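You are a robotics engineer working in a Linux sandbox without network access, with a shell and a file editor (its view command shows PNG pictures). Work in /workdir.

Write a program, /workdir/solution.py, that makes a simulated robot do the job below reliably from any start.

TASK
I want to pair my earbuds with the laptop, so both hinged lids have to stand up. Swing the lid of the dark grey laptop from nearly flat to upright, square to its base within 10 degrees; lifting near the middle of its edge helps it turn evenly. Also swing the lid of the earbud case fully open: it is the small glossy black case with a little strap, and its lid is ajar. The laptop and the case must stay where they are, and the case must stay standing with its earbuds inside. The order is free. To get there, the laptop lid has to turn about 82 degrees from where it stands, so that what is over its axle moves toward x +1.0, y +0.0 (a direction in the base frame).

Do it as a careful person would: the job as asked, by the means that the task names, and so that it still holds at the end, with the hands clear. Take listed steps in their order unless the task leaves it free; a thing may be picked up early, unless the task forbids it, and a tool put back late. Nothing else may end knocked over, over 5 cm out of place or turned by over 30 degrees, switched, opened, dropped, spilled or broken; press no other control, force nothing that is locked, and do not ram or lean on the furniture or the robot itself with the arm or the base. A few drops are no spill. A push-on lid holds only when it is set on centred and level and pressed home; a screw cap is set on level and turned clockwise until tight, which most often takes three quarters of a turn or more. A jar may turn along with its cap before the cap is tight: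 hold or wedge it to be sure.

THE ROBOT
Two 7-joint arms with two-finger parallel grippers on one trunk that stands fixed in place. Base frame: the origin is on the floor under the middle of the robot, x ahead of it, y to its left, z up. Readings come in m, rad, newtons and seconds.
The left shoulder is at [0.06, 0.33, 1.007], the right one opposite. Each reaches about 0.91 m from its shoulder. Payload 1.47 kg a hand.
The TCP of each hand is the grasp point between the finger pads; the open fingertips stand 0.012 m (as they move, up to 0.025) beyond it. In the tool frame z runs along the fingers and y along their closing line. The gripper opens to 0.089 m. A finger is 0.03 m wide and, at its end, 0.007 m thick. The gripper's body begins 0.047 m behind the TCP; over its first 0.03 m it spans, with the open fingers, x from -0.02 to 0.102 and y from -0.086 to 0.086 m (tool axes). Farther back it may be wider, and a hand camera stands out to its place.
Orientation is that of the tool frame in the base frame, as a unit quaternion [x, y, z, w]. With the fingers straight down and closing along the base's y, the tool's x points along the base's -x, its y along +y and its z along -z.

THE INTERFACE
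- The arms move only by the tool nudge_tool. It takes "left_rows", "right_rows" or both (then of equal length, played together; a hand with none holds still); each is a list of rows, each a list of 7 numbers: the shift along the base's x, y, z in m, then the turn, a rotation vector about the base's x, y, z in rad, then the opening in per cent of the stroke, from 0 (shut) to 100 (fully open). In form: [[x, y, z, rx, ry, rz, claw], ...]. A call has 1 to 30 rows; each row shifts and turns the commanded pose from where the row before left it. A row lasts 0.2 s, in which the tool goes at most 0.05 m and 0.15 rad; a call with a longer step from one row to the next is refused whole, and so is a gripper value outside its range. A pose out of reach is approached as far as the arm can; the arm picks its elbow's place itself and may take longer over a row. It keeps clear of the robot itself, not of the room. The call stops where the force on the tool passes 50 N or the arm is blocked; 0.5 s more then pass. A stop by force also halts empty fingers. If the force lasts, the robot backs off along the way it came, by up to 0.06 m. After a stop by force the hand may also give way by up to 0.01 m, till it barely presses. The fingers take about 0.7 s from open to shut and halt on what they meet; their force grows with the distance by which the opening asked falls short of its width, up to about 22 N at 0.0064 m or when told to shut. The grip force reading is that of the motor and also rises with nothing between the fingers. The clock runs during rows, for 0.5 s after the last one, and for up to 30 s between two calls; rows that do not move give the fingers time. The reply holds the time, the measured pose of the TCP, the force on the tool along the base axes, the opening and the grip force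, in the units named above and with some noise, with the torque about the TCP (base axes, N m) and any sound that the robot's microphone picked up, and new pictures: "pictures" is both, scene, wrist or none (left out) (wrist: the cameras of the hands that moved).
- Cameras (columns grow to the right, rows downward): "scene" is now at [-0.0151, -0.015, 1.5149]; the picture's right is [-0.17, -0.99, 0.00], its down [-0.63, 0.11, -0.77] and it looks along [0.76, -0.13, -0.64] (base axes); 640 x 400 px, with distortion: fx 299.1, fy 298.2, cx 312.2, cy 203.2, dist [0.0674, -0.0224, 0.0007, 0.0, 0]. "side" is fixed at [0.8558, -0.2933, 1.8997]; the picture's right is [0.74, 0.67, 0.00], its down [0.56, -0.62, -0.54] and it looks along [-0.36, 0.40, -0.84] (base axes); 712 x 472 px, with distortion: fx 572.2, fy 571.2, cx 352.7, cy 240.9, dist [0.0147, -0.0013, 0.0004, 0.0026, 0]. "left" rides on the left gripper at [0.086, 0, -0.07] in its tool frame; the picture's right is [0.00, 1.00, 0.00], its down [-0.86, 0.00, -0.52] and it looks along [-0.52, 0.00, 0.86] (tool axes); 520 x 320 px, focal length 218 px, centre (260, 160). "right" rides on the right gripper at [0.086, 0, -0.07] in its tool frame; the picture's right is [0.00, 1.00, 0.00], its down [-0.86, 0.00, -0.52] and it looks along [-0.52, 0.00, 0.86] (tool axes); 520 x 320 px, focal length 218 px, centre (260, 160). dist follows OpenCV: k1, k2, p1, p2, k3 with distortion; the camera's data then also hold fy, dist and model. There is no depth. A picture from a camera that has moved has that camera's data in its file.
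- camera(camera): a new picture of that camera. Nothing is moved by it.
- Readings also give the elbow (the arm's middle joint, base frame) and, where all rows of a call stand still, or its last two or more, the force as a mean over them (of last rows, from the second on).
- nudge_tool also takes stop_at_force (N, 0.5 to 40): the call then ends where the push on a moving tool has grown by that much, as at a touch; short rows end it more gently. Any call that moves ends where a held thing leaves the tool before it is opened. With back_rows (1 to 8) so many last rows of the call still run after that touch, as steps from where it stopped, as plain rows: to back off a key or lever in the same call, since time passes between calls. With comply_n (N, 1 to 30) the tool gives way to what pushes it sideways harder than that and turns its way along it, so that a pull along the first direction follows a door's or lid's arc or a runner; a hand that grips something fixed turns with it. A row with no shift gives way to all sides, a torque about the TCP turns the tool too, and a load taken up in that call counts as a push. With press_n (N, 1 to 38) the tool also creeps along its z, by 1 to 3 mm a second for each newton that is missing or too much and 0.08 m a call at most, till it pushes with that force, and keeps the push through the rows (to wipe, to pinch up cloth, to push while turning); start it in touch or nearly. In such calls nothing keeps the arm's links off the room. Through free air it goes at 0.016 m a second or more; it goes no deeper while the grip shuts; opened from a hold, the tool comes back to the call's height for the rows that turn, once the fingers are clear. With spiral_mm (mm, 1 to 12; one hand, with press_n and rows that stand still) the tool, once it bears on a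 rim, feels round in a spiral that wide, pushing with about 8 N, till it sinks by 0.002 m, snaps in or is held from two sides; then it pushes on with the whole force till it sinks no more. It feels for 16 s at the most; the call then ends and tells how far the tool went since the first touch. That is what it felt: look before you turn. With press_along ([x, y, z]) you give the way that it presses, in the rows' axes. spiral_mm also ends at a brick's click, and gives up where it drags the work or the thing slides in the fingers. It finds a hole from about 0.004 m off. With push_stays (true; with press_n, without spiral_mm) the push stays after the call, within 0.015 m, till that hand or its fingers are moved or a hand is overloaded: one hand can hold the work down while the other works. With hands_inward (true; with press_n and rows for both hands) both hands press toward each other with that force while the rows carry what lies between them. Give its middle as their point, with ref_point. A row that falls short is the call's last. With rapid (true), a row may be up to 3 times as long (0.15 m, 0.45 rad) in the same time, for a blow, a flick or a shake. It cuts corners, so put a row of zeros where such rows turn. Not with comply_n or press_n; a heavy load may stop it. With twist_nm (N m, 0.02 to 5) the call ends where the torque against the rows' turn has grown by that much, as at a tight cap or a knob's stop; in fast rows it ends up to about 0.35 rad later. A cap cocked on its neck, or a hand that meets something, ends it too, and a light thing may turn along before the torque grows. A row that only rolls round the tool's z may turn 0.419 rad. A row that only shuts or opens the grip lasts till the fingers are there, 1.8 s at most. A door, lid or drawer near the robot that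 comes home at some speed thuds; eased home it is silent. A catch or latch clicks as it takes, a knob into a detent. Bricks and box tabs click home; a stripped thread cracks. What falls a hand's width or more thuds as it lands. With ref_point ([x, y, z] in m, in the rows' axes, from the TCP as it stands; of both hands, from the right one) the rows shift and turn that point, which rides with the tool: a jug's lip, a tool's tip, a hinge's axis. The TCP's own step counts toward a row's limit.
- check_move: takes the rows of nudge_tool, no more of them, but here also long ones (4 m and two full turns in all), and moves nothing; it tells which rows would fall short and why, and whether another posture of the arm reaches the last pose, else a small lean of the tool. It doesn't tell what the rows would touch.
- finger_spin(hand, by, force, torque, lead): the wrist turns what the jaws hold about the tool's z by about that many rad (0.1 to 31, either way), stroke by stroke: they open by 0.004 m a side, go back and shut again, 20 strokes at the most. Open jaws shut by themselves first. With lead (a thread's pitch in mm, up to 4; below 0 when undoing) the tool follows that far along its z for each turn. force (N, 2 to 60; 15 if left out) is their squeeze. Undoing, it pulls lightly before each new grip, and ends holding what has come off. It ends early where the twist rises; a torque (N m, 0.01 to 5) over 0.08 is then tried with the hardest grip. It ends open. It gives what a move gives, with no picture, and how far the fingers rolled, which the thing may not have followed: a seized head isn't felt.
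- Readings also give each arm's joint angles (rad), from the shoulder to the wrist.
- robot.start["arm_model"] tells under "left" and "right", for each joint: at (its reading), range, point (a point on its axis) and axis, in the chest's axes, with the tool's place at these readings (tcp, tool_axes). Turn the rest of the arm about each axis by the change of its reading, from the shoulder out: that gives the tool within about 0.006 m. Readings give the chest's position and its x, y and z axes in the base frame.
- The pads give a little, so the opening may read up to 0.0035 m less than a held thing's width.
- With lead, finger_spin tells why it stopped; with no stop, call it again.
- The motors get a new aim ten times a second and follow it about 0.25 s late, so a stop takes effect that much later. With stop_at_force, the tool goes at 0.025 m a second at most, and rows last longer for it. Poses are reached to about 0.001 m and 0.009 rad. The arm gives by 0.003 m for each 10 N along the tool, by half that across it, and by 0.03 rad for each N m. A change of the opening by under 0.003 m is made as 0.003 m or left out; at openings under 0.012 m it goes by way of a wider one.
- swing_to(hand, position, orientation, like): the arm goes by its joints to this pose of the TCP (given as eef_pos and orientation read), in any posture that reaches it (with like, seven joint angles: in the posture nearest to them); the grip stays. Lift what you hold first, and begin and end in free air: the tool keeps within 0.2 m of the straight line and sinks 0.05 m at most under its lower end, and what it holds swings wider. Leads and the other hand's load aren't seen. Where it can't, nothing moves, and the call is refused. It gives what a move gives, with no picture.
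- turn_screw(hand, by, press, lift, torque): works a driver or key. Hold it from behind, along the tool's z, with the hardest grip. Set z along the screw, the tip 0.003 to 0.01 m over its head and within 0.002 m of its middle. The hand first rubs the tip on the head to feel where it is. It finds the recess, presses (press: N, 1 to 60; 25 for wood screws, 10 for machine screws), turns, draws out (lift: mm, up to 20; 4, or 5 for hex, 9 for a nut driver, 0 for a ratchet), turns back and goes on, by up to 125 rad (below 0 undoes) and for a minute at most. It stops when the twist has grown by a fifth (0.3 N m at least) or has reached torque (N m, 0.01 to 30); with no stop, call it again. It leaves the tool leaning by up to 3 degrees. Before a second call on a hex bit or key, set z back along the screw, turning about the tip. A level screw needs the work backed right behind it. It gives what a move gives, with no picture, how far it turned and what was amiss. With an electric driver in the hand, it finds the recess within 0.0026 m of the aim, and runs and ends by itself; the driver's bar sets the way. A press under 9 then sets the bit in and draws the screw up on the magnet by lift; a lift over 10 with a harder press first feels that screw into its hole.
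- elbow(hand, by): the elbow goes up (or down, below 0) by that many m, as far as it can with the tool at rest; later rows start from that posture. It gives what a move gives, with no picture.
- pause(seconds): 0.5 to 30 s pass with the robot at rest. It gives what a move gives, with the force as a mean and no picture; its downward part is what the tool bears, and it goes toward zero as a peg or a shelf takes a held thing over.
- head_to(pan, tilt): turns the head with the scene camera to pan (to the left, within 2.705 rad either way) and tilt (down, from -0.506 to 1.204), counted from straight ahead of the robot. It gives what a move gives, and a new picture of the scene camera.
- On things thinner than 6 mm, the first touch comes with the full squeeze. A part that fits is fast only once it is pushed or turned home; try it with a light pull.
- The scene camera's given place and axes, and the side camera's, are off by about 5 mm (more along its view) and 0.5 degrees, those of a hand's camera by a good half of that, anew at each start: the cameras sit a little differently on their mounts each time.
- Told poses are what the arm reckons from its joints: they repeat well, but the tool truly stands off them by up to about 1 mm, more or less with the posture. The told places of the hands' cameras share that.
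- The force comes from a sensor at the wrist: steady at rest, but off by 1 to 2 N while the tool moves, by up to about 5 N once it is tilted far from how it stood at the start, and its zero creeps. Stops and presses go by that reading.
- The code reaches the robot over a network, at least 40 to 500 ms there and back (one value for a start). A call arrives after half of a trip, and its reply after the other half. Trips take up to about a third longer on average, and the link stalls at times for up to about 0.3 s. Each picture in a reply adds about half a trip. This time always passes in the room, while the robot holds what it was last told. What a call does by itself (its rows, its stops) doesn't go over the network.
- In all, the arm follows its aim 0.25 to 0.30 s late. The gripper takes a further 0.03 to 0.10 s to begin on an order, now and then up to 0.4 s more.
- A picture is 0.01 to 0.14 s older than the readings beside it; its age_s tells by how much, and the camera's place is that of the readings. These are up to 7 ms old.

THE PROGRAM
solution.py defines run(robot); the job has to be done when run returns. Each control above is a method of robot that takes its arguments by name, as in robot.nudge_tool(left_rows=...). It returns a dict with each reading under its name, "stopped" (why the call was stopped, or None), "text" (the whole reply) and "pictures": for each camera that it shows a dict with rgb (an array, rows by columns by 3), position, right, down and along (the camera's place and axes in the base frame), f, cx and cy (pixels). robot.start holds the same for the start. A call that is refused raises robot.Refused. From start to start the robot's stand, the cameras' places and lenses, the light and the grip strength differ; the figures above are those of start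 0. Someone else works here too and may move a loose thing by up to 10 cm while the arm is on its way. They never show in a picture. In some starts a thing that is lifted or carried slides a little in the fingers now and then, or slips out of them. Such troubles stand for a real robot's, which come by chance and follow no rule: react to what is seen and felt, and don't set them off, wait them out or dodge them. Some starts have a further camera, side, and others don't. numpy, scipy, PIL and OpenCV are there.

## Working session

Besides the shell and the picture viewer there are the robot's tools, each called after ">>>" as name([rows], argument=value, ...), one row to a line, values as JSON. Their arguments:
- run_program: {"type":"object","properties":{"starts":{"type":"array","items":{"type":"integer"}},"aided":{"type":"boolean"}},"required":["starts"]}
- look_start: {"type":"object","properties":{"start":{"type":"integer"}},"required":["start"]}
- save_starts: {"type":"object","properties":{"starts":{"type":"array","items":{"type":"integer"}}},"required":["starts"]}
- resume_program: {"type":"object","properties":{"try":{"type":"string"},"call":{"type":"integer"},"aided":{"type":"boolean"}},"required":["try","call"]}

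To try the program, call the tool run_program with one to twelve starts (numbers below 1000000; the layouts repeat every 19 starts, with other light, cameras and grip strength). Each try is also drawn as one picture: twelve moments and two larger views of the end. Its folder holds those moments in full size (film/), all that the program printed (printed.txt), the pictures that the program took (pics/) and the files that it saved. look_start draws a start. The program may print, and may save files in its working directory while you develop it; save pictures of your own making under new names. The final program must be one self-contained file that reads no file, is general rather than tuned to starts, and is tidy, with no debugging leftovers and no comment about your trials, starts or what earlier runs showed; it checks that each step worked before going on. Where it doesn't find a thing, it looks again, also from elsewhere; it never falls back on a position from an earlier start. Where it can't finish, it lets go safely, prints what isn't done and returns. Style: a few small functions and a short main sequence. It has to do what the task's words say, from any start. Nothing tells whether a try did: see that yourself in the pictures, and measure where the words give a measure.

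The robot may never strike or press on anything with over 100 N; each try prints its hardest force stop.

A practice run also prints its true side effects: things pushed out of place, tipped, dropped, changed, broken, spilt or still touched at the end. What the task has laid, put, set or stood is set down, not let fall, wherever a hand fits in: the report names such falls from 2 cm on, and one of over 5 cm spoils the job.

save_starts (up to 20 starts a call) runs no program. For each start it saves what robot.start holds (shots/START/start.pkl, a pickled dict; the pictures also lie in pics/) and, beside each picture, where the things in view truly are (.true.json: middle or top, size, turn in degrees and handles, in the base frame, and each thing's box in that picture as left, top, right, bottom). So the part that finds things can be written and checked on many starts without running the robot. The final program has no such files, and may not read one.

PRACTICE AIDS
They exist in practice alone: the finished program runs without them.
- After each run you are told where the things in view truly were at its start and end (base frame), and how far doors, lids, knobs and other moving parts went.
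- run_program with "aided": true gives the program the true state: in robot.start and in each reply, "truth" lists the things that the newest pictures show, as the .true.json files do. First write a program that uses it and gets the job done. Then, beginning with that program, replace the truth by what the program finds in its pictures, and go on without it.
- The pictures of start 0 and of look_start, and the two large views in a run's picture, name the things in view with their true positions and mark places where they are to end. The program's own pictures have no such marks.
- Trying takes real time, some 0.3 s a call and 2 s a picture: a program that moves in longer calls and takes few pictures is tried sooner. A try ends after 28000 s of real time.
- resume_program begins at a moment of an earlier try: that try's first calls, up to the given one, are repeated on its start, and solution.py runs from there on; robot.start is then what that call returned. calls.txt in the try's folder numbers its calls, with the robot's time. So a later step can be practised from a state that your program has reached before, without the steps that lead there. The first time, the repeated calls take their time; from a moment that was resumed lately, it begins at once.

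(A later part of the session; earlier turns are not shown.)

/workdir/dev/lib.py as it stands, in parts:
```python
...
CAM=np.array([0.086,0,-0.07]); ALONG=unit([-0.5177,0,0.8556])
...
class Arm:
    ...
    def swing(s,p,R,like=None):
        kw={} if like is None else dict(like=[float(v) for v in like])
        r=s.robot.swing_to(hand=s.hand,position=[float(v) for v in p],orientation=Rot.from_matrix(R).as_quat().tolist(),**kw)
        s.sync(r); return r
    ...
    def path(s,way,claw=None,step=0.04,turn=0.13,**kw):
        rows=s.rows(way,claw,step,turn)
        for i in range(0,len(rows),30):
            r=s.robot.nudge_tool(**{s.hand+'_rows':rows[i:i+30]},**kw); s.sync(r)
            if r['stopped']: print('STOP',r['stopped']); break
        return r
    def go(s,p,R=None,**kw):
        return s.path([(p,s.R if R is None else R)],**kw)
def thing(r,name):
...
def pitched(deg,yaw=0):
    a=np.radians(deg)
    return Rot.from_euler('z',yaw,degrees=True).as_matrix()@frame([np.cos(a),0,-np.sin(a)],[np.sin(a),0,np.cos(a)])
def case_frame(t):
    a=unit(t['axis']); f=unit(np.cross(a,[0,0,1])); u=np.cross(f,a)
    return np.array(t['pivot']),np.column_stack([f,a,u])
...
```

```bash
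cd /workdir; head -4 runs/007_start0/printed.txt; ls runs/007_start0/pics | grep png; python3 -c "
from PIL import Image
import glob
fs=sorted(glob.glob('runs/007_start0/pics/*_left.png'))[1:]
fs=[fs[i] for i in(0,1,2,6,10)]+sorted(glob.glob('runs/007_start0/pics/*_right.png'))[1:]+sorted(glob.glob('runs/007_start0/pics/*_scene.png'))[1:]
W=Image.new('RGB',(650*3,400*3))
for i,f in enumerate(fs):
    im=Image.open(f).resize((650,400),Image.BICUBIC).point(lambda v:min(255,255*(v/255)**0.7))
    W.paste(im,(650*(i%3),400*(i//3)))
W.save('/tmp/a.png')
"
```

```text
[0.6066 0.2681 1.1475]
[2.183, 0.803, -1.789, 2.15, 0.668, 0.274, -1.407]
[-0.7, 0.1, 0.8] [1.738, 0.733, -1.267, 2.112, 0.663, -0.065, -1.375]
    {'name': 'laptop lid', 'centre': [0.732, -0.05, 0.965], 'handles': [[0.609, -0.05, 0.983]], 'axis': [0.0, 1.0, 0.0], 'pivot': [0.852, -0.05, 0.945], 'now': 8.3}
000_left.png
000_right.png
000_scene.png
000_side.png
005_left.png
006_right.png
007_left.png
010_left.png
012_left.png
014_left.png
017_left.png
019_left.png
021_left.png
024_left.png
026_left.png
028_left.png
031_right.png
031_scene.png
```

View /tmp/a.png

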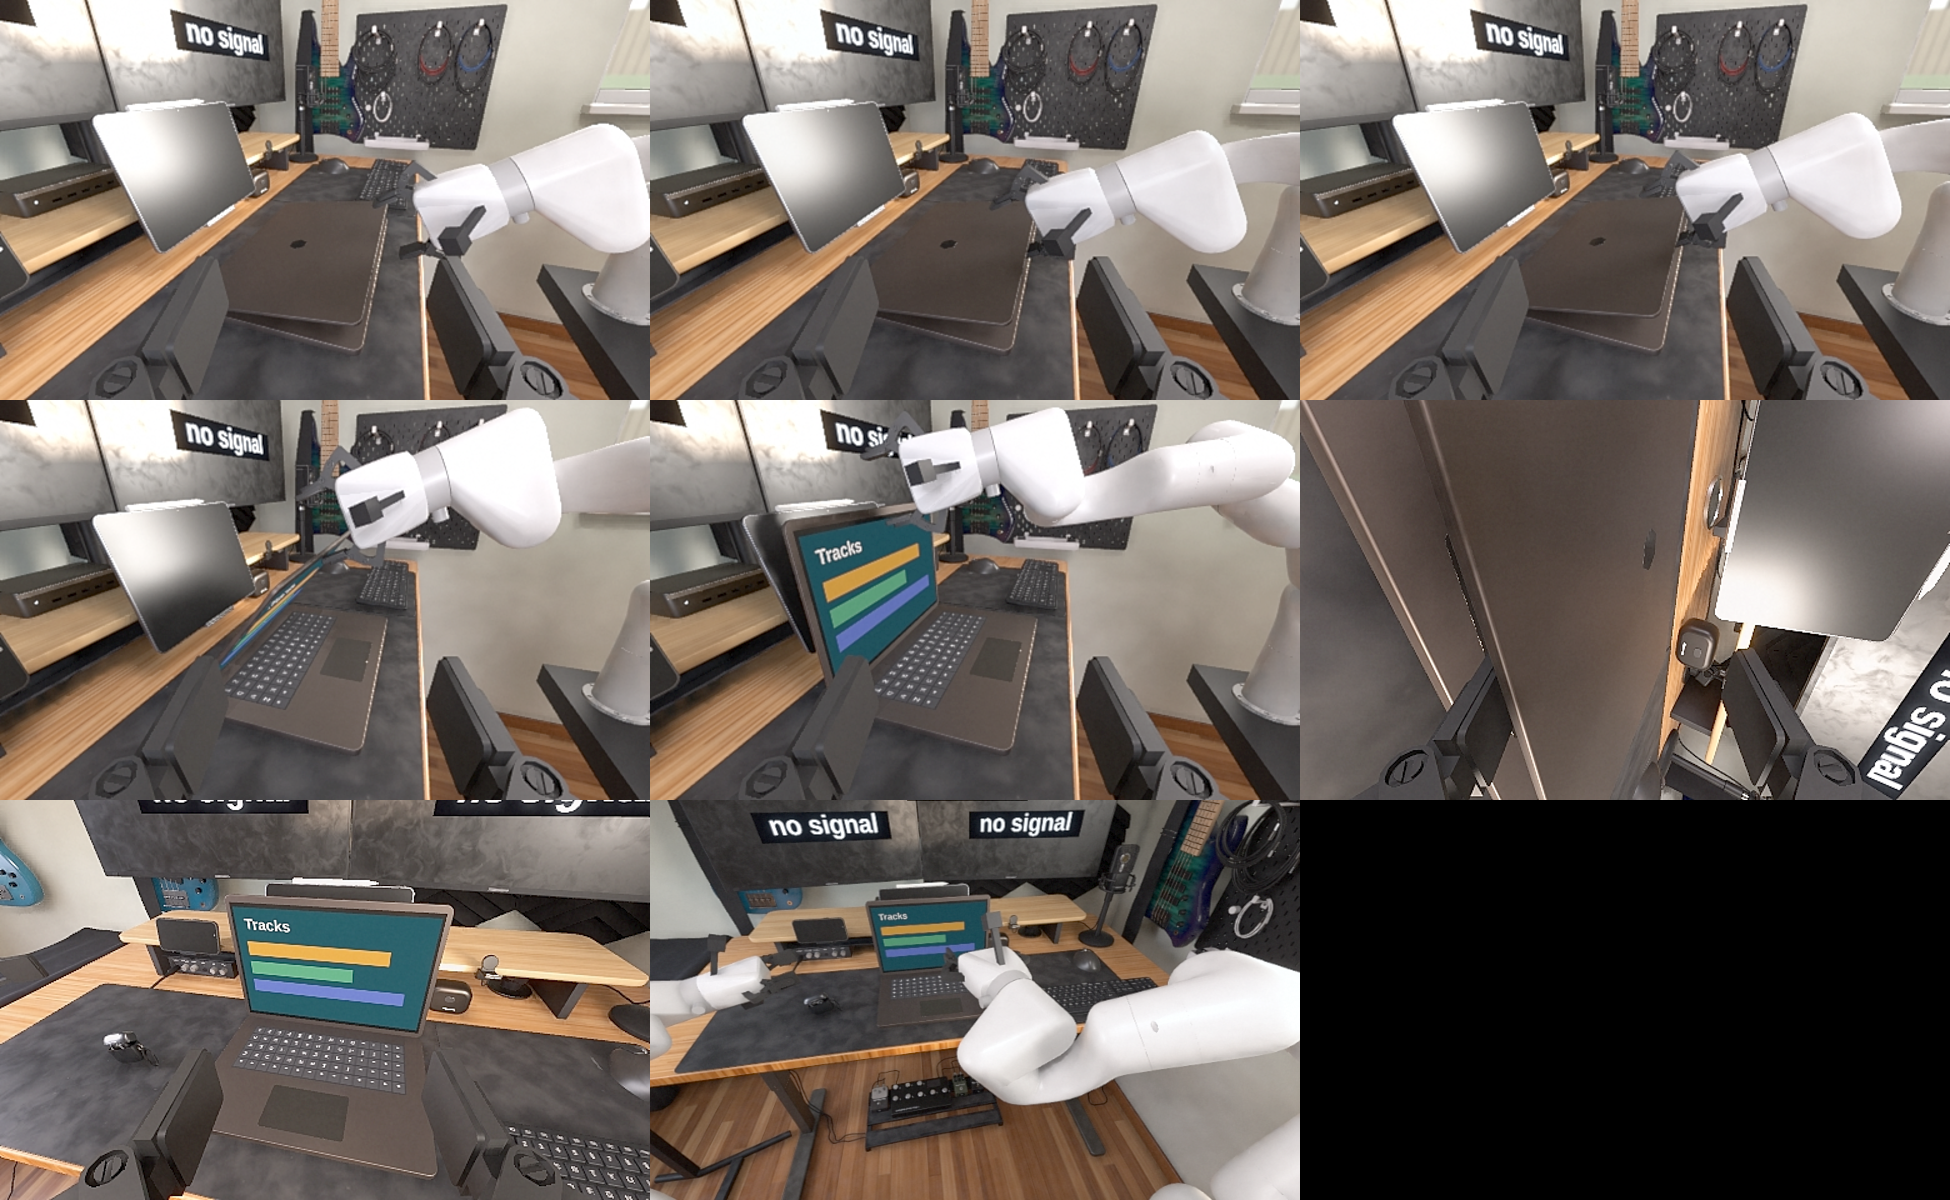

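```bash
cd /workdir; cat > dev/e6.py <<'EOF'
def look_pose(target,yaw,elev,dist,pitch):
    e=np.radians(elev); Z=Rot.from_euler('z',yaw,degrees=True).as_matrix()
    R=pitched(pitch,yaw)
    return np.asarray(target)-Z@[np.cos(e),0,-np.sin(e)]*dist-R@CAM,R
def run(robot):
    L=Arm(robot,'left'); Rt=Arm(robot,'right'); D={}; T={}
    def snap(name,hand):
        r=robot.camera(camera=hand); D[name]=dict(r['pictures'][hand],truth=r['truth'],t=r['t'],tcp=r.get(hand+'_eef_pos'),quat=r.get(hand+'_orientation'))
        for x in r['truth']:
            if x['name'] in('laptop lid','earbud case lid'):
                if x['name'] in T and np.abs(np.array(x['pivot'])-T[x['name']]['pivot']).max()>0.003: print('MOVED',name,r['t'],T[x['name']],x)
                T[x['name']]=x
    for A,sg in((L,1),(Rt,-1)):
        R=pitched(36,-12*sg); p=np.array([0.38,0.22*sg,1.34])-R@CAM
        r=A.swing(p,R,like=[0.3,-0.5,0,2.2,0,0.3,0])
    snap('survey_l','left'); snap('survey_r','right')
    piv=np.array(T['laptop lid']['pivot'])
    for i,yaw in enumerate((35,-5)):
        Rt.go(*look_pose(piv+[-0.15,0,0.02],yaw,52,0.33,30)); snap(f'lap{i}','right')
    piv=np.array(T['laptop lid']['pivot'])
    def pose(th,r=0.226):
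        a=T['laptop lid']['axis']; yaw=np.degrees(np.arctan2(-a[0],a[1]))
        R=pitched(np.interp(th,[10,90],[30,15]),np.interp(th,[30,90],[yaw,15]))@Rot.from_euler('z',-90,degrees=True).as_matrix()
        tip=piv+r*Rot.from_euler('z',yaw,degrees=True).apply([-np.cos(np.radians(th)),0,np.sin(np.radians(th))])
        return tip-R@[0,-0.0445*np.sign(R[2,1]),0.012],R
    p,R=pose(4.2)
    Rt.go(p+[-0.06,0,0.12],R)
    Rt.go(p+[-0.05,0,0.01],R)
    snap('lap_pre_l','left'); snap('lap_pre_r','right')
    piv=np.array(T['laptop lid']['pivot']); p,R=pose(4.2); Rt.go(p+[-0.05,0,0.01],R)
    r=Rt.go(p,R,step=0.005,stop_at_force=3)
    r=Rt.path([pose(th) for th in range(10,91,5)],step=0.012)
    Rt.go(Rt.p+[-0.15,0,0])
    R=pitched(36,12); p=np.array([0.38,-0.22,1.34])-R@CAM
    Rt.go(p,R); snap('open_r','right'); snap('open_l','left')
    o,M=case_frame(T['earbud case lid'])
    L.go(*look_pose(o+M@[-0.02,0,0],0,45,0.27,20),claw=0); snap('mid','left')
    for i,yaw in enumerate((-35,35,0)):
        o,M=case_frame(T['earbud case lid']); y0=np.degrees(np.arctan2(M[1,0],M[0,0]))
        L.go(*look_pose(o+M@[-0.02,0,0],y0+yaw,43,0.17,20)); snap(f'close{i}','left')
    o,M=case_frame(T['earbud case lid'])
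    def pose(f,u,pitch):
        R=M@pitched(pitch)
        return o+M@[f,0,u]-R@[0.015,0,0.0245],R
    def arc(th,r=0.0195): 
        return pose(-r*np.cos(np.radians(th)),r*np.sin(np.radians(th)),np.clip(th,40,65))
    L.go(*pose(-0.04,0.012,40)); snap('pre','left')
    L.path([pose(-0.03,0.0065,40),arc(20)],step=0.003)
    L.path([arc(th) for th in range(25,96,5)]+[pose(0.007,0.019,65)],step=0.002,turn=0.05); snap('pushed','left')
    L.go(*pose(-0.004,0.02,65),step=0.001)
    L.go(*pose(-0.025,0.045,65),step=0.01); snap('above','left')
    L.go(*pose(-0.07,0.05,40),step=0.02)
    for i,yaw in enumerate((0,-35,-70)):
        L.go(*look_pose(o+M@[-0.02,0,0],y0+yaw,45,0.18,20)); snap(f'after{i}','left')
    L.go(L.p+[0,0,0.15])
    print([(T[k]['pivot'],T[k]['now']) for k in T])
    pickle.dump(D,open('data.pkl','wb'))
EOF
cat dev/lib.py dev/e6.py > solution.py
```

```text
(no output)
```

>>> run_program(starts=[0,1], aided=true)

```text
start 0: the program crashed; ended at 10 s after 3 calls; force stops 0; side effects: none; picture: runs/008_start0/film.png
truly, at the start (base frame, m): laptop lid middle [0.732, -0.05, 0.965], turned to 8.3 degrees (shut 0.0, open 125.0); earbud case lid middle [0.706, 0.289, 0.99], turned to 29.9 degrees (shut 0.0, open 95.0)
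truly, at the end (base frame, m): laptop lid middle [0.732, -0.05, 0.965], turned to 8.3 degrees (shut 0.0, open 125.0); earbud case lid middle [0.706, 0.289, 0.99], turned to 29.9 degrees (shut 0.0, open 95.0); left control key middle [0.58, -0.303, 0.948], slid to -0.0 (shut 0.0, open 0.002); function key middle [0.58, -0.327, 0.948], slid to -0.0 (shut 0.0, open 0.002); left shift key middle [0.6, -0.311, 0.949], slid to -0.0 (shut 0.0, open 0.002); left alt key middle [0.58, -0.351, 0.948], slid to -0.0 (shut 0.0, open 0.002); z key middle [0.6, -0.342, 0.949], slid to -0.0 (shut 0.0, open 0.002); caps lock key middle [0.621, -0.307, 0.95], slid to -0.0 (shut 0.0, open 0.002); x key middle [0.6, -0.361, 0.949], slid to -0.0 (shut 0.0, open 0.002); a key middle [0.621, -0.333, 0.95], slid to -0.0 (shut 0.0, open 0.002); tab key middle [0.642, -0.304, 0.952], slid to -0.0 (shut 0.0, open 0.002); c key middle [0.6, -0.379, 0.949], slid to -0.0 (shut 0.0, open 0.002); s key middle [0.621, -0.351, 0.95], slid to -0.0 (shut 0.0, open 0.002); q key middle [0.642, -0.327, 0.952], slid to -0.0 (shut 0.0, open 0.002); d key middle [0.621, -0.37, 0.95], slid to -0.0 (shut 0.0, open 0.002); v key middle [0.6, -0.398, 0.949], slid to -0.0 (shut 0.0, open 0.002)
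truly, parts that move: laptop lid turns from 0 (shut) to 125 (open) degrees: 8.3 at the start, 8.3 to 8.3 on the way, 8.3 at the end; earbud case lid turns from 0 (shut) to 95 (open) degrees: 29.9 at the start, 29.9 to 29.9 on the way, 29.9 at the end; left control key slides from 0 (shut) to 2 (open) mm: -0 at the start, -0 to -0 on the way, -0 at the end; function key slides from 0 (shut) to 2 (open) mm: -0 at the start, -0 to -0 on the way, -0 at the end; left shift key slides from 0 (shut) to 2 (open) mm: -0 at the start, -0 to -0 on the way, -0 at the end; left alt key slides from 0 (shut) to 2 (open) mm: -0 at the start, -0 to -0 on the way, -0 at the end; z key slides from 0 (shut) to 2 (open) mm: -0 at the start, -0 to -0 on the way, -0 at the end; caps lock key slides from 0 (shut) to 2 (open) mm: -0 at the start, -0 to -0 on the way, -0 at the end
Traceback (most recent call last):
  File "solution.py", line 70, in run
    snap('survey_l','left'); snap('survey_r','right')
    ~~~~^^^^^^^^^^^^^^^^^^^
  File "solution.py", line 62, in snap
    r=robot.camera(camera=hand); D[name]=dict(r['pictures'][hand],truth=r['truth'],t=r['t'],tcp=r.get(hand+'_eef_pos'),quat=r.get(hand+'_orientation'))
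                                                                                     ~^^^^^
KeyError: 't'

start 1: the program crashed; ended at 11 s after 3 calls; force stops 0; side effects: none; picture: runs/008_start1/film.png
truly, at the start (base frame, m): laptop lid middle [0.632, -0.1, 0.965], turned to 8.3 degrees (shut 0.0, open 125.0); earbud case lid middle [0.606, 0.239, 0.99], turned to 29.9 degrees (shut 0.0, open 95.0)
truly, at the end (base frame, m): laptop lid middle [0.632, -0.1, 0.965], turned to 8.3 degrees (shut 0.0, open 125.0); earbud case lid middle [0.606, 0.239, 0.99], turned to 29.9 degrees (shut 0.0, open 95.0); left control key middle [0.48, -0.353, 0.948], slid to -0.0 (shut 0.0, open 0.002); right earbud middle [0.6, 0.221, 0.969], turned -88.0 degrees; left shift key middle [0.5, -0.361, 0.949], slid to -0.0 (shut 0.0, open 0.002); function key middle [0.48, -0.377, 0.948], slid to -0.0 (shut 0.0, open 0.002); left earbud middle [0.601, 0.243, 0.963], turned -86.0 degrees; caps lock key middle [0.521, -0.357, 0.95], slid to -0.0 (shut 0.0, open 0.002); tab key middle [0.542, -0.354, 0.952], slid to -0.0 (shut 0.0, open 0.002); earbud case middle [0.6, 0.22, 0.948], turned -90.0 degrees; left alt key middle [0.48, -0.401, 0.948], slid to -0.0 (shut 0.0, open 0.002); z key middle [0.5, -0.392, 0.949], slid to -0.0 (shut 0.0, open 0.002); a key middle [0.521, -0.383, 0.95], slid to -0.0 (shut 0.0, open 0.002); backtick key middle [0.563, -0.349, 0.953], slid to -0.0 (shut 0.0, open 0.002); q key middle [0.542, -0.377, 0.952], slid to -0.0 (shut 0.0, open 0.002); x key middle [0.5, -0.411, 0.949], slid to -0.0 (shut 0.0, open 0.002)
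truly, parts that move: laptop lid turns from 0 (shut) to 125 (open) degrees: 8.3 at the start, 8.3 to 8.3 on the way, 8.3 at the end; earbud case lid turns from 0 (shut) to 95 (open) degrees: 29.9 at the start, 29.9 to 29.9 on the way, 29.9 at the end; left control key slides from 0 (shut) to 2 (open) mm: -0 at the start, -0 to -0 on the way, -0 at the end; left shift key slides from 0 (shut) to 2 (open) mm: -0 at the start, -0 to -0 on the way, -0 at the end; function key slides from 0 (shut) to 2 (open) mm: -0 at the start, -0 to -0 on the way, -0 at the end; caps lock key slides from 0 (shut) to 2 (open) mm: -0 at the start, -0 to -0 on the way, -0 at the end; tab key slides from 0 (shut) to 2 (open) mm: -0 at the start, -0 to -0 on the way, -0 at the end; left alt key slides from 0 (shut) to 2 (open) mm: -0 at the start, -0 to -0 on the way, -0 at the end
Traceback (most recent call last):
  File "solution.py", line 70, in run
    snap('survey_l','left'); snap('survey_r','right')
    ~~~~^^^^^^^^^^^^^^^^^^^
  File "solution.py", line 62, in snap
    r=robot.camera(camera=hand); D[name]=dict(r['pictures'][hand],truth=r['truth'],t=r['t'],tcp=r.get(hand+'_eef_pos'),quat=r.get(hand+'_orientation'))
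                                                                                     ~^^^^^
KeyError: 't'
```

```bash
cd /workdir; python3 - <<'EOF'
s=open('dev/e6.py').read()
s=s.replace("t=r['t'],tcp=r.get(hand+'_eef_pos'),quat=r.get(hand+'_orientation'))","tcp=(L if hand=='left' else Rt).p,R=(L if hand=='left' else Rt).R)").replace("name,r['t'],","name,")
open('dev/e6.py','w').write(s)
EOF
cat dev/lib.py dev/e6.py > solution.py
```

```text
(no output)
```

>>> run_program(starts=[0,1], aided=true)

```text
start 0: the program ran to its end; ended at 67 s after 44 calls; force stops 0; side effects: none; picture: runs/009_start0/film.png
truly, at the start (base frame, m): laptop lid middle [0.732, -0.05, 0.965], turned to 8.3 degrees (shut 0.0, open 125.0); earbud case lid middle [0.706, 0.289, 0.99], turned to 29.9 degrees (shut 0.0, open 95.0)
truly, at the end (base frame, m): laptop lid middle [0.747, -0.05, 1.008], turned to 30.0 degrees (shut 0.0, open 125.0); earbud case lid middle [0.726, 0.287, 0.986], turned to 95.0 degrees (shut 0.0, open 95.0); left earbud middle [0.701, 0.293, 0.963], turned -87.0 degrees; right earbud middle [0.701, 0.272, 0.969], turned -88.0 degrees; earbud case middle [0.7, 0.27, 0.948], turned -91.0 degrees; phone middle [0.95, 0.293, 1.072], turned -90.0 degrees; phone side key middle [0.958, 0.268, 1.109], slid to -0.0 (shut 0.0, open 0.001); left control key middle [0.58, -0.303, 0.948], slid to -0.0 (shut 0.0, open 0.002); function key middle [0.58, -0.327, 0.948], slid to -0.0 (shut 0.0, open 0.002); left shift key middle [0.6, -0.311, 0.949], slid to -0.0 (shut 0.0, open 0.002); left alt key middle [0.58, -0.351, 0.948], slid to -0.0 (shut 0.0, open 0.002); z key middle [0.6, -0.342, 0.949], slid to -0.0 (shut 0.0, open 0.002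); wireless receiver middle [0.973, 0.407, 0.948], turned -90.0 degrees; caps lock key middle [0.621, -0.307, 0.95], slid to -0.0 (shut 0.0, open 0.002); x key middle [0.6, -0.361, 0.949], slid to -0.0 (shut 0.0, open 0.002); a key middle [0.621, -0.333, 0.95], slid to -0.0 (shut 0.0, open 0.002)
truly, parts that move: laptop lid turns from 0 (shut) to 125 (open) degrees: 8.3 at the start, 8.3 to 30.3 on the way, 30 at the end; earbud case lid turns from 0 (shut) to 95 (open) degrees: 29.9 at the start, 29.8 to 95 on the way, 95 at the end; left control key slides from 0 (shut) to 2 (open) mm: -0 at the start, -0 to -0 on the way, -0 at the end; function key slides from 0 (shut) to 2 (open) mm: -0 at the start, -0 to -0 on the way, -0 at the end; left shift key slides from 0 (shut) to 2 (open) mm: -0 at the start, -0 to -0 on the way, -0 at the end; left alt key slides from 0 (shut) to 2 (open) mm: -0 at the start, -0 to -0 on the way, -0 at the end; z key slides from 0 (shut) to 2 (open) mm: -0 at the start, -0 to -0 on the way, -0 at the end; caps lock key slides from 0 (shut) to 2 (open) mm: -0 at the start, -0 to -0 on the way, -0 at the end
[([0.852, -0.05, 0.946], 30.0), ([0.712, 0.284, 0.973], 95.0)]

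start 1: the program ran to its end; ended at 83 s after 44 calls; force stops 0; side effects: none; picture: runs/009_start1/film.png
truly, at the start (base frame, m): laptop lid middle [0.632, -0.1, 0.965], turned to 8.3 degrees (shut 0.0, open 125.0); earbud case lid middle [0.606, 0.239, 0.99], turned to 29.9 degrees (shut 0.0, open 95.0)
truly, at the end (base frame, m): laptop lid middle [0.694, -0.1, 1.053], turned to 60.8 degrees (shut 0.0, open 125.0); earbud case lid middle [0.625, 0.237, 0.986], turned to 95.0 degrees (shut 0.0, open 95.0); left earbud middle [0.601, 0.244, 0.963], turned -87.0 degrees; right earbud middle [0.6, 0.222, 0.969], turned -88.0 degrees; earbud case middle [0.6, 0.22, 0.948], turned -91.0 degrees; phone middle [0.85, 0.243, 1.072], turned -90.0 degrees; phone side key middle [0.858, 0.218, 1.109], slid to -0.0 (shut 0.0, open 0.001); left control key middle [0.48, -0.353, 0.948], slid to -0.0 (shut 0.0, open 0.002); left shift key middle [0.5, -0.361, 0.949], slid to -0.0 (shut 0.0, open 0.002); function key middle [0.48, -0.377, 0.948], slid to -0.0 (shut 0.0, open 0.002); caps lock key middle [0.521, -0.357, 0.95], slid to -0.0 (shut 0.0, open 0.002); tab key middle [0.542, -0.354, 0.952], slid to -0.0 (shut 0.0, open 0.002); left alt key middle [0.48, -0.401, 0.948], slid to -0.0 (shut 0.0, open 0.002); z key middle [0.5, -0.392, 0.949], slid to -0.0 (shut 0.0, open 0.002); a key middle [0.521, -0.383, 0.95], slid to -0.0 (shut 0.0, open 0.002); backtick key middle [0.563, -0.349, 0.953], slid to -0.0 (shut 0.0, open 0.002)
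truly, parts that move: laptop lid turns from 0 (shut) to 125 (open) degrees: 8.3 at the start, 8.3 to 61 on the way, 60.8 at the end; earbud case lid turns from 0 (shut) to 95 (open) degrees: 29.9 at the start, 29.8 to 95 on the way, 95 at the end; left control key slides from 0 (shut) to 2 (open) mm: -0 at the start, -0 to -0 on the way, -0 at the end; left shift key slides from 0 (shut) to 2 (open) mm: -0 at the start, -0 to -0 on the way, -0 at the end; function key slides from 0 (shut) to 2 (open) mm: -0 at the start, -0 to -0 on the way, -0 at the end; caps lock key slides from 0 (shut) to 2 (open) mm: -0 at the start, -0 to -0 on the way, -0 at the end; tab key slides from 0 (shut) to 2 (open) mm: -0 at the start, -0 to -0 on the way, -0 at the end; left alt key slides from 0 (shut) to 2 (open) mm: -0 at the start, -0 to -0 on the way, -0 at the end
MOVED pushed {'name': 'earbud case lid', 'centre': [0.606, 0.239, 0.99], 'handles': [[0.592, 0.238, 0.987]], 'moves': 'turns', 'axis': [0.01, 0.95, -0.3], 'pivot': [0.612, 0.234, 0.973], 'now': 29.8, 'shut_open': [0.0, 95.0]} {'name': 'earbud case lid', 'centre': [0.63, 0.236, 0.984], 'handles': [[0.622, 0.24, 0.995]], 'moves': 'turns', 'axis': [0.0, 0.96, -0.28], 'pivot': [0.615, 0.233, 0.973], 'now': 95.0, 'shut_open': [0.0, 95.0]}
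MOVED above {'name': 'earbud case lid', 'centre': [0.63, 0.236, 0.984], 'handles': [[0.622, 0.24, 0.995]], 'moves': 'turns', 'axis': [0.0, 0.96, -0.28], 'pivot': [0.615, 0.233, 0.973], 'now': 95.0, 'shut_open': [0.0, 95.0]} {'name': 'earbud case lid', 'centre': [0.625, 0.237, 0.986], 'handles': [[0.617, 0.241, 0.996]], 'moves': 'turns', 'axis': [0.02, 0.95, -0.3], 'pivot': [0.612, 0.234, 0.973], 'now': 95.0, 'shut_open': [0.0, 95.0]}
[([0.752, -0.1, 0.946], 60.8), ([0.612, 0.234, 0.973], 95.0)]
```

View /workdir/runs/009_start0/film.png

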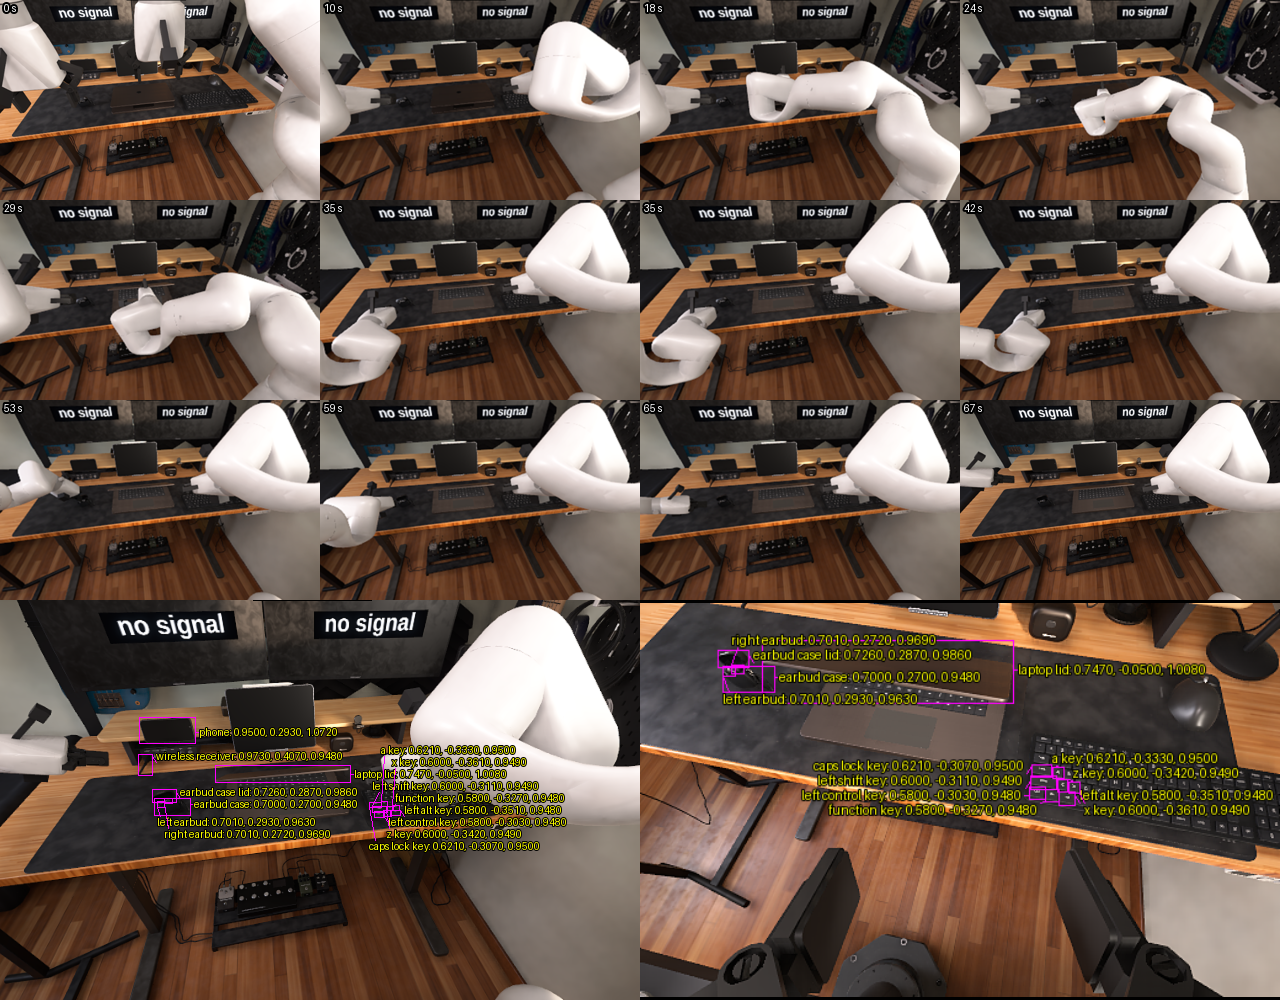

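```bash
cd /workdir; head -20 runs/009_start0/calls.txt; python3 - <<'EOF'
import pickle,numpy as np
from PIL import Image
np.set_printoptions(precision=3,suppress=True)
for s in (0,1):
    D=pickle.load(open(f'runs/009_start{s}/data.pkl','rb'))
    for k in('lap0','lap1','lap_pre_r','open_r'): print(k,D[k]['tcp'],D[k]['R'][:,2],D[k]['R'][:,0])
D=pickle.load(open(f'runs/009_start0/data.pkl','rb'))
W=Image.new('RGB',(520*4,320*5))
for i,k in enumerate(D):
    W.paste(Image.fromarray(D[k]['rgb']).point(lambda v:255*(v/255)**0.7),(520*(i%4),320*(i//4)))
W.save('/tmp/a.png'); print(list(D))
EOF
```

```text
1 4.8 s swing_to
2 9.8 s swing_to
3 9.9 s camera
4 10.2 s camera
5 12.1 s nudge_tool
6 12.3 s camera
7 14.2 s nudge_tool
8 14.4 s camera
9 17.9 s nudge_tool
10 19.4 s nudge_tool
11 19.5 s camera
12 19.7 s camera
13 20.7 s nudge_tool
14 23.6 s nudge_tool
15 26.4 s nudge_tool
16 27.4 s nudge_tool
17 29.1 s nudge_tool
18 32.2 s nudge_tool
19 32.4 s camera
20 32.6 s camera
lap0 [ 0.549 -0.157  1.116] [ 0.712  0.491 -0.502] [0.408 0.294 0.865]
lap1 [ 0.518 -0.035  1.115] [ 0.865 -0.073 -0.497] [ 0.495 -0.046  0.868]
lap_pre_r [ 0.588 -0.049  1.016] [ 0.867  0.004 -0.498] [-0.002  1.     0.004]
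open_r [ 0.386 -0.218  1.229] [ 0.789  0.17  -0.59 ] [0.578 0.119 0.807]
lap0 [ 0.451 -0.207  1.115] [ 0.711  0.493 -0.502] [0.408 0.293 0.865]
lap1 [ 0.417 -0.083  1.115] [ 0.862 -0.074 -0.501] [ 0.498 -0.052  0.865]
lap_pre_r [ 0.488 -0.1    1.016] [ 0.867 -0.005 -0.499] [0.006 1.    0.   ]
open_r [ 0.386 -0.217  1.23 ] [ 0.789  0.174 -0.589] [0.577 0.119 0.808]
['survey_l', 'survey_r', 'lap0', 'lap1', 'lap_pre_l', 'lap_pre_r', 'open_r', 'open_l', 'mid', 'close0', 'close1', 'close2', 'pre', 'pushed', 'above', 'after0', 'after1', 'after2']
```

View /tmp/a.png

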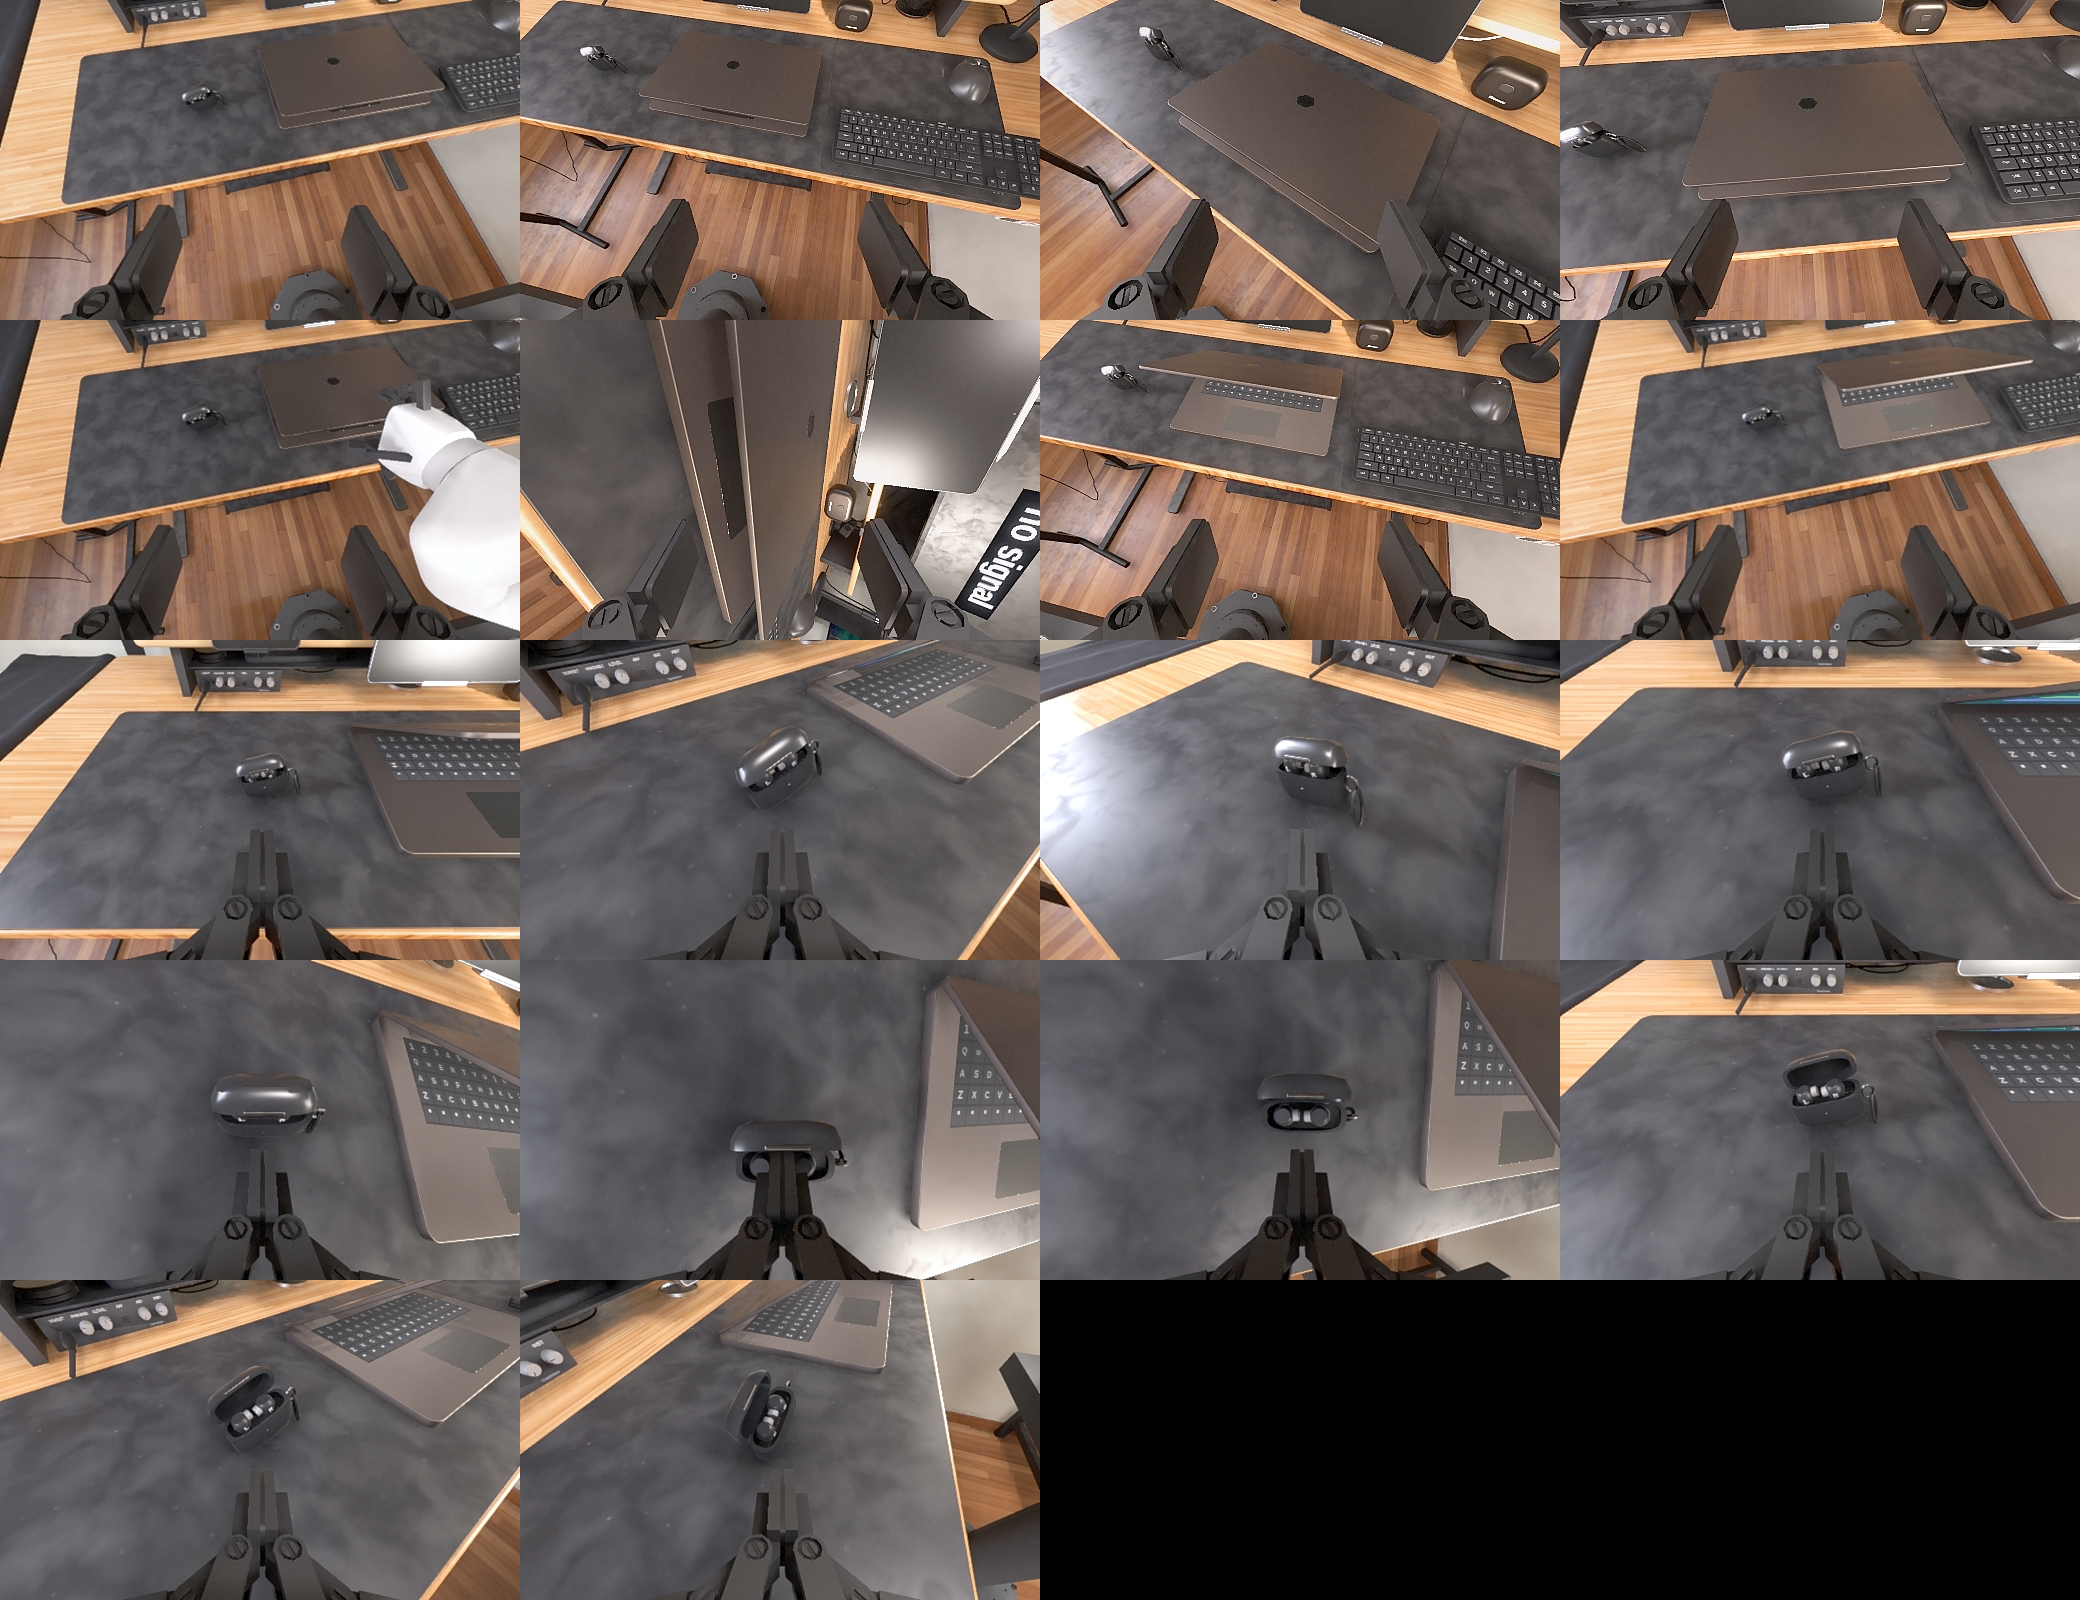

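```bash
cd /workdir; cat > dev/e7.py <<'EOF'
def run(robot):
    Rt=Arm(robot,'right')
    piv=np.array([0.852,-0.05,0.945])
    def pose(th,r=0.226):
        R=pitched(np.interp(th,[10,90],[30,15]),np.interp(th,[30,90],[0,15]))@Rot.from_euler('z',-90,degrees=True).as_matrix()
        tip=piv+r*np.array([-np.cos(np.radians(th)),0,np.sin(np.radians(th))])
        return tip-R@[0,-0.0445*np.sign(R[2,1]),0.012],R
    print(robot.start['right_joint angles'])
    rows=Rt.rows([pose(th) for th in range(10,91,5)],step=0.012)
    print(robot.check_move(right_rows=rows[:30]))
    r=robot.nudge_tool(right_rows=rows[:30]); print(r['stopped'],[l for l in r['text'].split('\n') if not l.startswith('left')])
EOF
cat dev/lib.py dev/e7.py > solution.py
```

```text
(no output)
```

>>> resume_program(try="009_start0", call=14)

```text
start 0: the program ran to its end; ended at 27 s after 2 calls; force stops 0; side effects: laptop lid is still touched; picture: runs/010_start0/film.png
truly, at the start (base frame, m): laptop lid middle [0.732, -0.05, 0.965], turned to 8.3 degrees (shut 0.0, open 125.0); earbud case lid middle [0.706, 0.289, 0.99], turned to 29.9 degrees (shut 0.0, open 95.0)
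truly, at the end (base frame, m): laptop lid middle [0.746, -0.05, 1.005], turned to 28.4 degrees (shut 0.0, open 125.0); earbud case lid middle [0.706, 0.289, 0.99], turned to 29.8 degrees (shut 0.0, open 95.0); laptop middle [0.73, -0.05, 0.939], turned -90.0 degrees; desk mat middle [0.732, -0.037, 0.932], turned -90.0 degrees; tablet middle [0.939, -0.042, 1.091], turned -90.0 degrees; backtick key middle [0.663, -0.299, 0.953], slid to -0.0 (shut 0.0, open 0.002); escape key middle [0.679, -0.304, 0.954], slid to -0.0 (shut 0.0, open 0.002); tab key middle [0.642, -0.304, 0.952], slid to -0.0 (shut 0.0, open 0.002); caps lock key middle [0.621, -0.307, 0.95], slid to -0.0 (shut 0.0, open 0.002); one key middle [0.663, -0.318, 0.953], slid to -0.0 (shut 0.0, open 0.002); left control key middle [0.58, -0.303, 0.948], slid to -0.0 (shut 0.0, open 0.002); left shift key middle [0.6, -0.311, 0.949], slid to -0.0 (shut 0.0, open 0.002); q key middle [0.642, -0.327, 0.952], slid to -0.0 (shut 0.0, open 0.002); stylus middle [0.964, -0.032, 1.194], turned -90.0 degrees; two key middle [0.663, -0.336, 0.953], slid to -0.0 (shut 0.0, open 0.002); a key middle [0.621, -0.333, 0.95], slid to -0.0 (shut 0.0, open 0.002)
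truly, parts that move: laptop lid turns from 0 (shut) to 125 (open) degrees: 8.3 at the start, 8.3 to 28.4 on the way, 28.4 at the end; earbud case lid turns from 0 (shut) to 95 (open) degrees: 29.9 at the start, 29.8 to 29.9 on the way, 29.8 at the end; left control key slides from 0 (shut) to 2 (open) mm: -0 at the start, -0 to -0 on the way, -0 at the end; function key slides from 0 (shut) to 2 (open) mm: -0 at the start, -0 to -0 on the way, -0 at the end; left shift key slides from 0 (shut) to 2 (open) mm: -0 at the start, -0 to -0 on the way, -0 at the end; left alt key slides from 0 (shut) to 2 (open) mm: -0 at the start, -0 to -0 on the way, -0 at the end; z key slides from 0 (shut) to 2 (open) mm: -0 at the start, -0 to -0 on the way, -0 at the end; caps lock key slides from 0 (shut) to 2 (open) mm: -0 at the start, -0 to -0 on the way, -0 at the end
[0.552, 0.469, 0.29, 1.747, 1.56, -0.764, -2.77]
{'stopped': None, 'text': 'right hand would fall short: row 10, 12, 13, 14, 15, 16, 17, 18, 24, 26, 28 (row 10: joint 7 at its end (1 is at the shoulder); short by 0.005 m and 0.0 rad; another posture of the arm reaches the last pose)', 'right hand would fall short': 'row 10, 12, 13, 14, 15, 16, 17, 18, 24, 26, 28 (row 10: joint 7 at its end (1 is at the shoulder); short by 0.005 m and 0.0 rad; another posture of the arm reaches the last pose)', 'pictures': {}}
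None ['t: 26.5', 'right_eef_pos: [0.6623, -0.0499, 1.0973]', 'right_orientation: [0.599, 0.601, 0.377, 0.371]', 'right_wrist_force: [-2.4, -0.5, -4.6]', 'right_ft_torque: [-0.08, 0.04, 0.02]', 'right_grip_width: 0.0888', 'right_finger_force: 0.1', 'right_joint angles: [0.26, 0.511, 0.681, 1.506, 1.569, -0.904, -3.063]', 'right_elbow: [0.224, -0.252, 1.243]', 'right hand out of reach, approached as far as the arm can: row 10 (row 10: joint 7 at its end (1 is at the shoulder); short by 0.005 m and 0.0 rad)', "right joints allow a turn about the tool's z of: [6.109, 0.0]", 'chest position: [-0.0002, -0.0, 1.0069]', 'chest axes: [[1.0, 0.0, 0.0], [0.0, 1.0, 0.0], [0.0, 0.0, 1.0]]', 'head pan, tilt: [-0.171, 0.688]']
```

```bash
cd /workdir; python3 - <<'EOF'
s=open('dev/lib.py').read()
s=s.replace("""            if r['stopped']: print('STOP',r['stopped']); break
""","""            if r['stopped']: print('STOP',r['stopped']); break
            if 'out of reach' in r['text']: print([l for l in r['text'].split('\\n') if 'reach' in l]); break
""")
open('dev/lib.py','w').write(s)
s=open('dev/e6.py').read()
a=s.index("    def pose(th,r=0.226):"); b=s.index("    Rt.go(Rt.p+[-0.15,0,0])")
s=s[:a]+'''    def pose(th,r=0.226):
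        a=T['laptop lid']['axis']; yaw=np.degrees(np.arctan2(-a[0],a[1]))
        tip=piv+r*Rot.from_euler('z',yaw,degrees=True).apply([-np.cos(np.radians(th)),0,np.sin(np.radians(th))])
        az=np.arctan2(tip[1]+0.33,tip[0]-0.06)-np.radians(yaw); pitch=np.interp(th,[10,90],[30,8])
        slew=np.arctan(np.tan(az)*np.cos(np.radians(pitch)))
        R=pitched(pitch,yaw)@Rot.from_euler('x',slew).as_matrix()@Rot.from_euler('z',-90,degrees=True).as_matrix()
        return tip-R@[-0.015,-0.0445*np.sign(R[2,1]),0.012],R
    p,R=pose(4.2)
    r=Rt.swing(p+[-0.07,0,0.14],R,like=[0.45,0.1,0,2.1,0,-0.2,-1.57]); print(r['right_joint angles'])
    Rt.go(p+[-0.05,0,0.01],R)
    snap('lap_pre_r','right')
    piv=np.array(T['laptop lid']['pivot']); p,R=pose(4.2); Rt.go(p+[-0.05,0,0.01],R)
    r=Rt.go(p,R,step=0.005,stop_at_force=3); print(r['right_joint angles'])
    r=Rt.path([pose(th) for th in range(10,91,5)],step=0.012); print(r['right_joint angles'])
'''+s[b:]
s=s.replace("R=pitched(36,12); p=np.array([0.38,-0.22,1.34])-R@CAM\n    Rt.go(p,R); snap('open_r','right'); snap('open_l','left')",
"Rt.go(*look_pose(piv+[-0.05,0,0.08],30,38,0.42,12)); snap('open_r','right'); snap('open_l','left')\n    R=pitched(36,12); p=np.array([0.38,-0.22,1.34])-R@CAM; Rt.go(p,R)")
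s=s.replace("L.go(*pose(-0.04,0.012,40)); snap('pre','left')\n    L.path([pose(-0.03,0.0065,40),arc(20)],step=0.003)","L.go(*pose(-0.045,0.012,32)); snap('pre','left')\n    o,M=case_frame(T['earbud case lid']); r=L.path([pose(-0.03,0.008,45),arc(18)],step=0.003); print(r['left_joint angles'])")
s=s.replace("def arc(th,r=0.0195)","def arc(th,r=0.0185)").replace("np.clip(th,40,65)","np.clip(th,45,72)").replace("0.019,65)","0.0185,72)").replace("pose(-0.004,0.02,65)","pose(-0.004,0.0185,72)").replace("; snap('pushed','left')","")
s=s.replace("if x['name'] in T and","if name!='above' and x['name'] in T and").replace("(0,-35,-70)","(0,-45)")
open('dev/e6.py','w').write(s)
EOF
cat dev/lib.py dev/e6.py > solution.py
```

```text
(no output)
```

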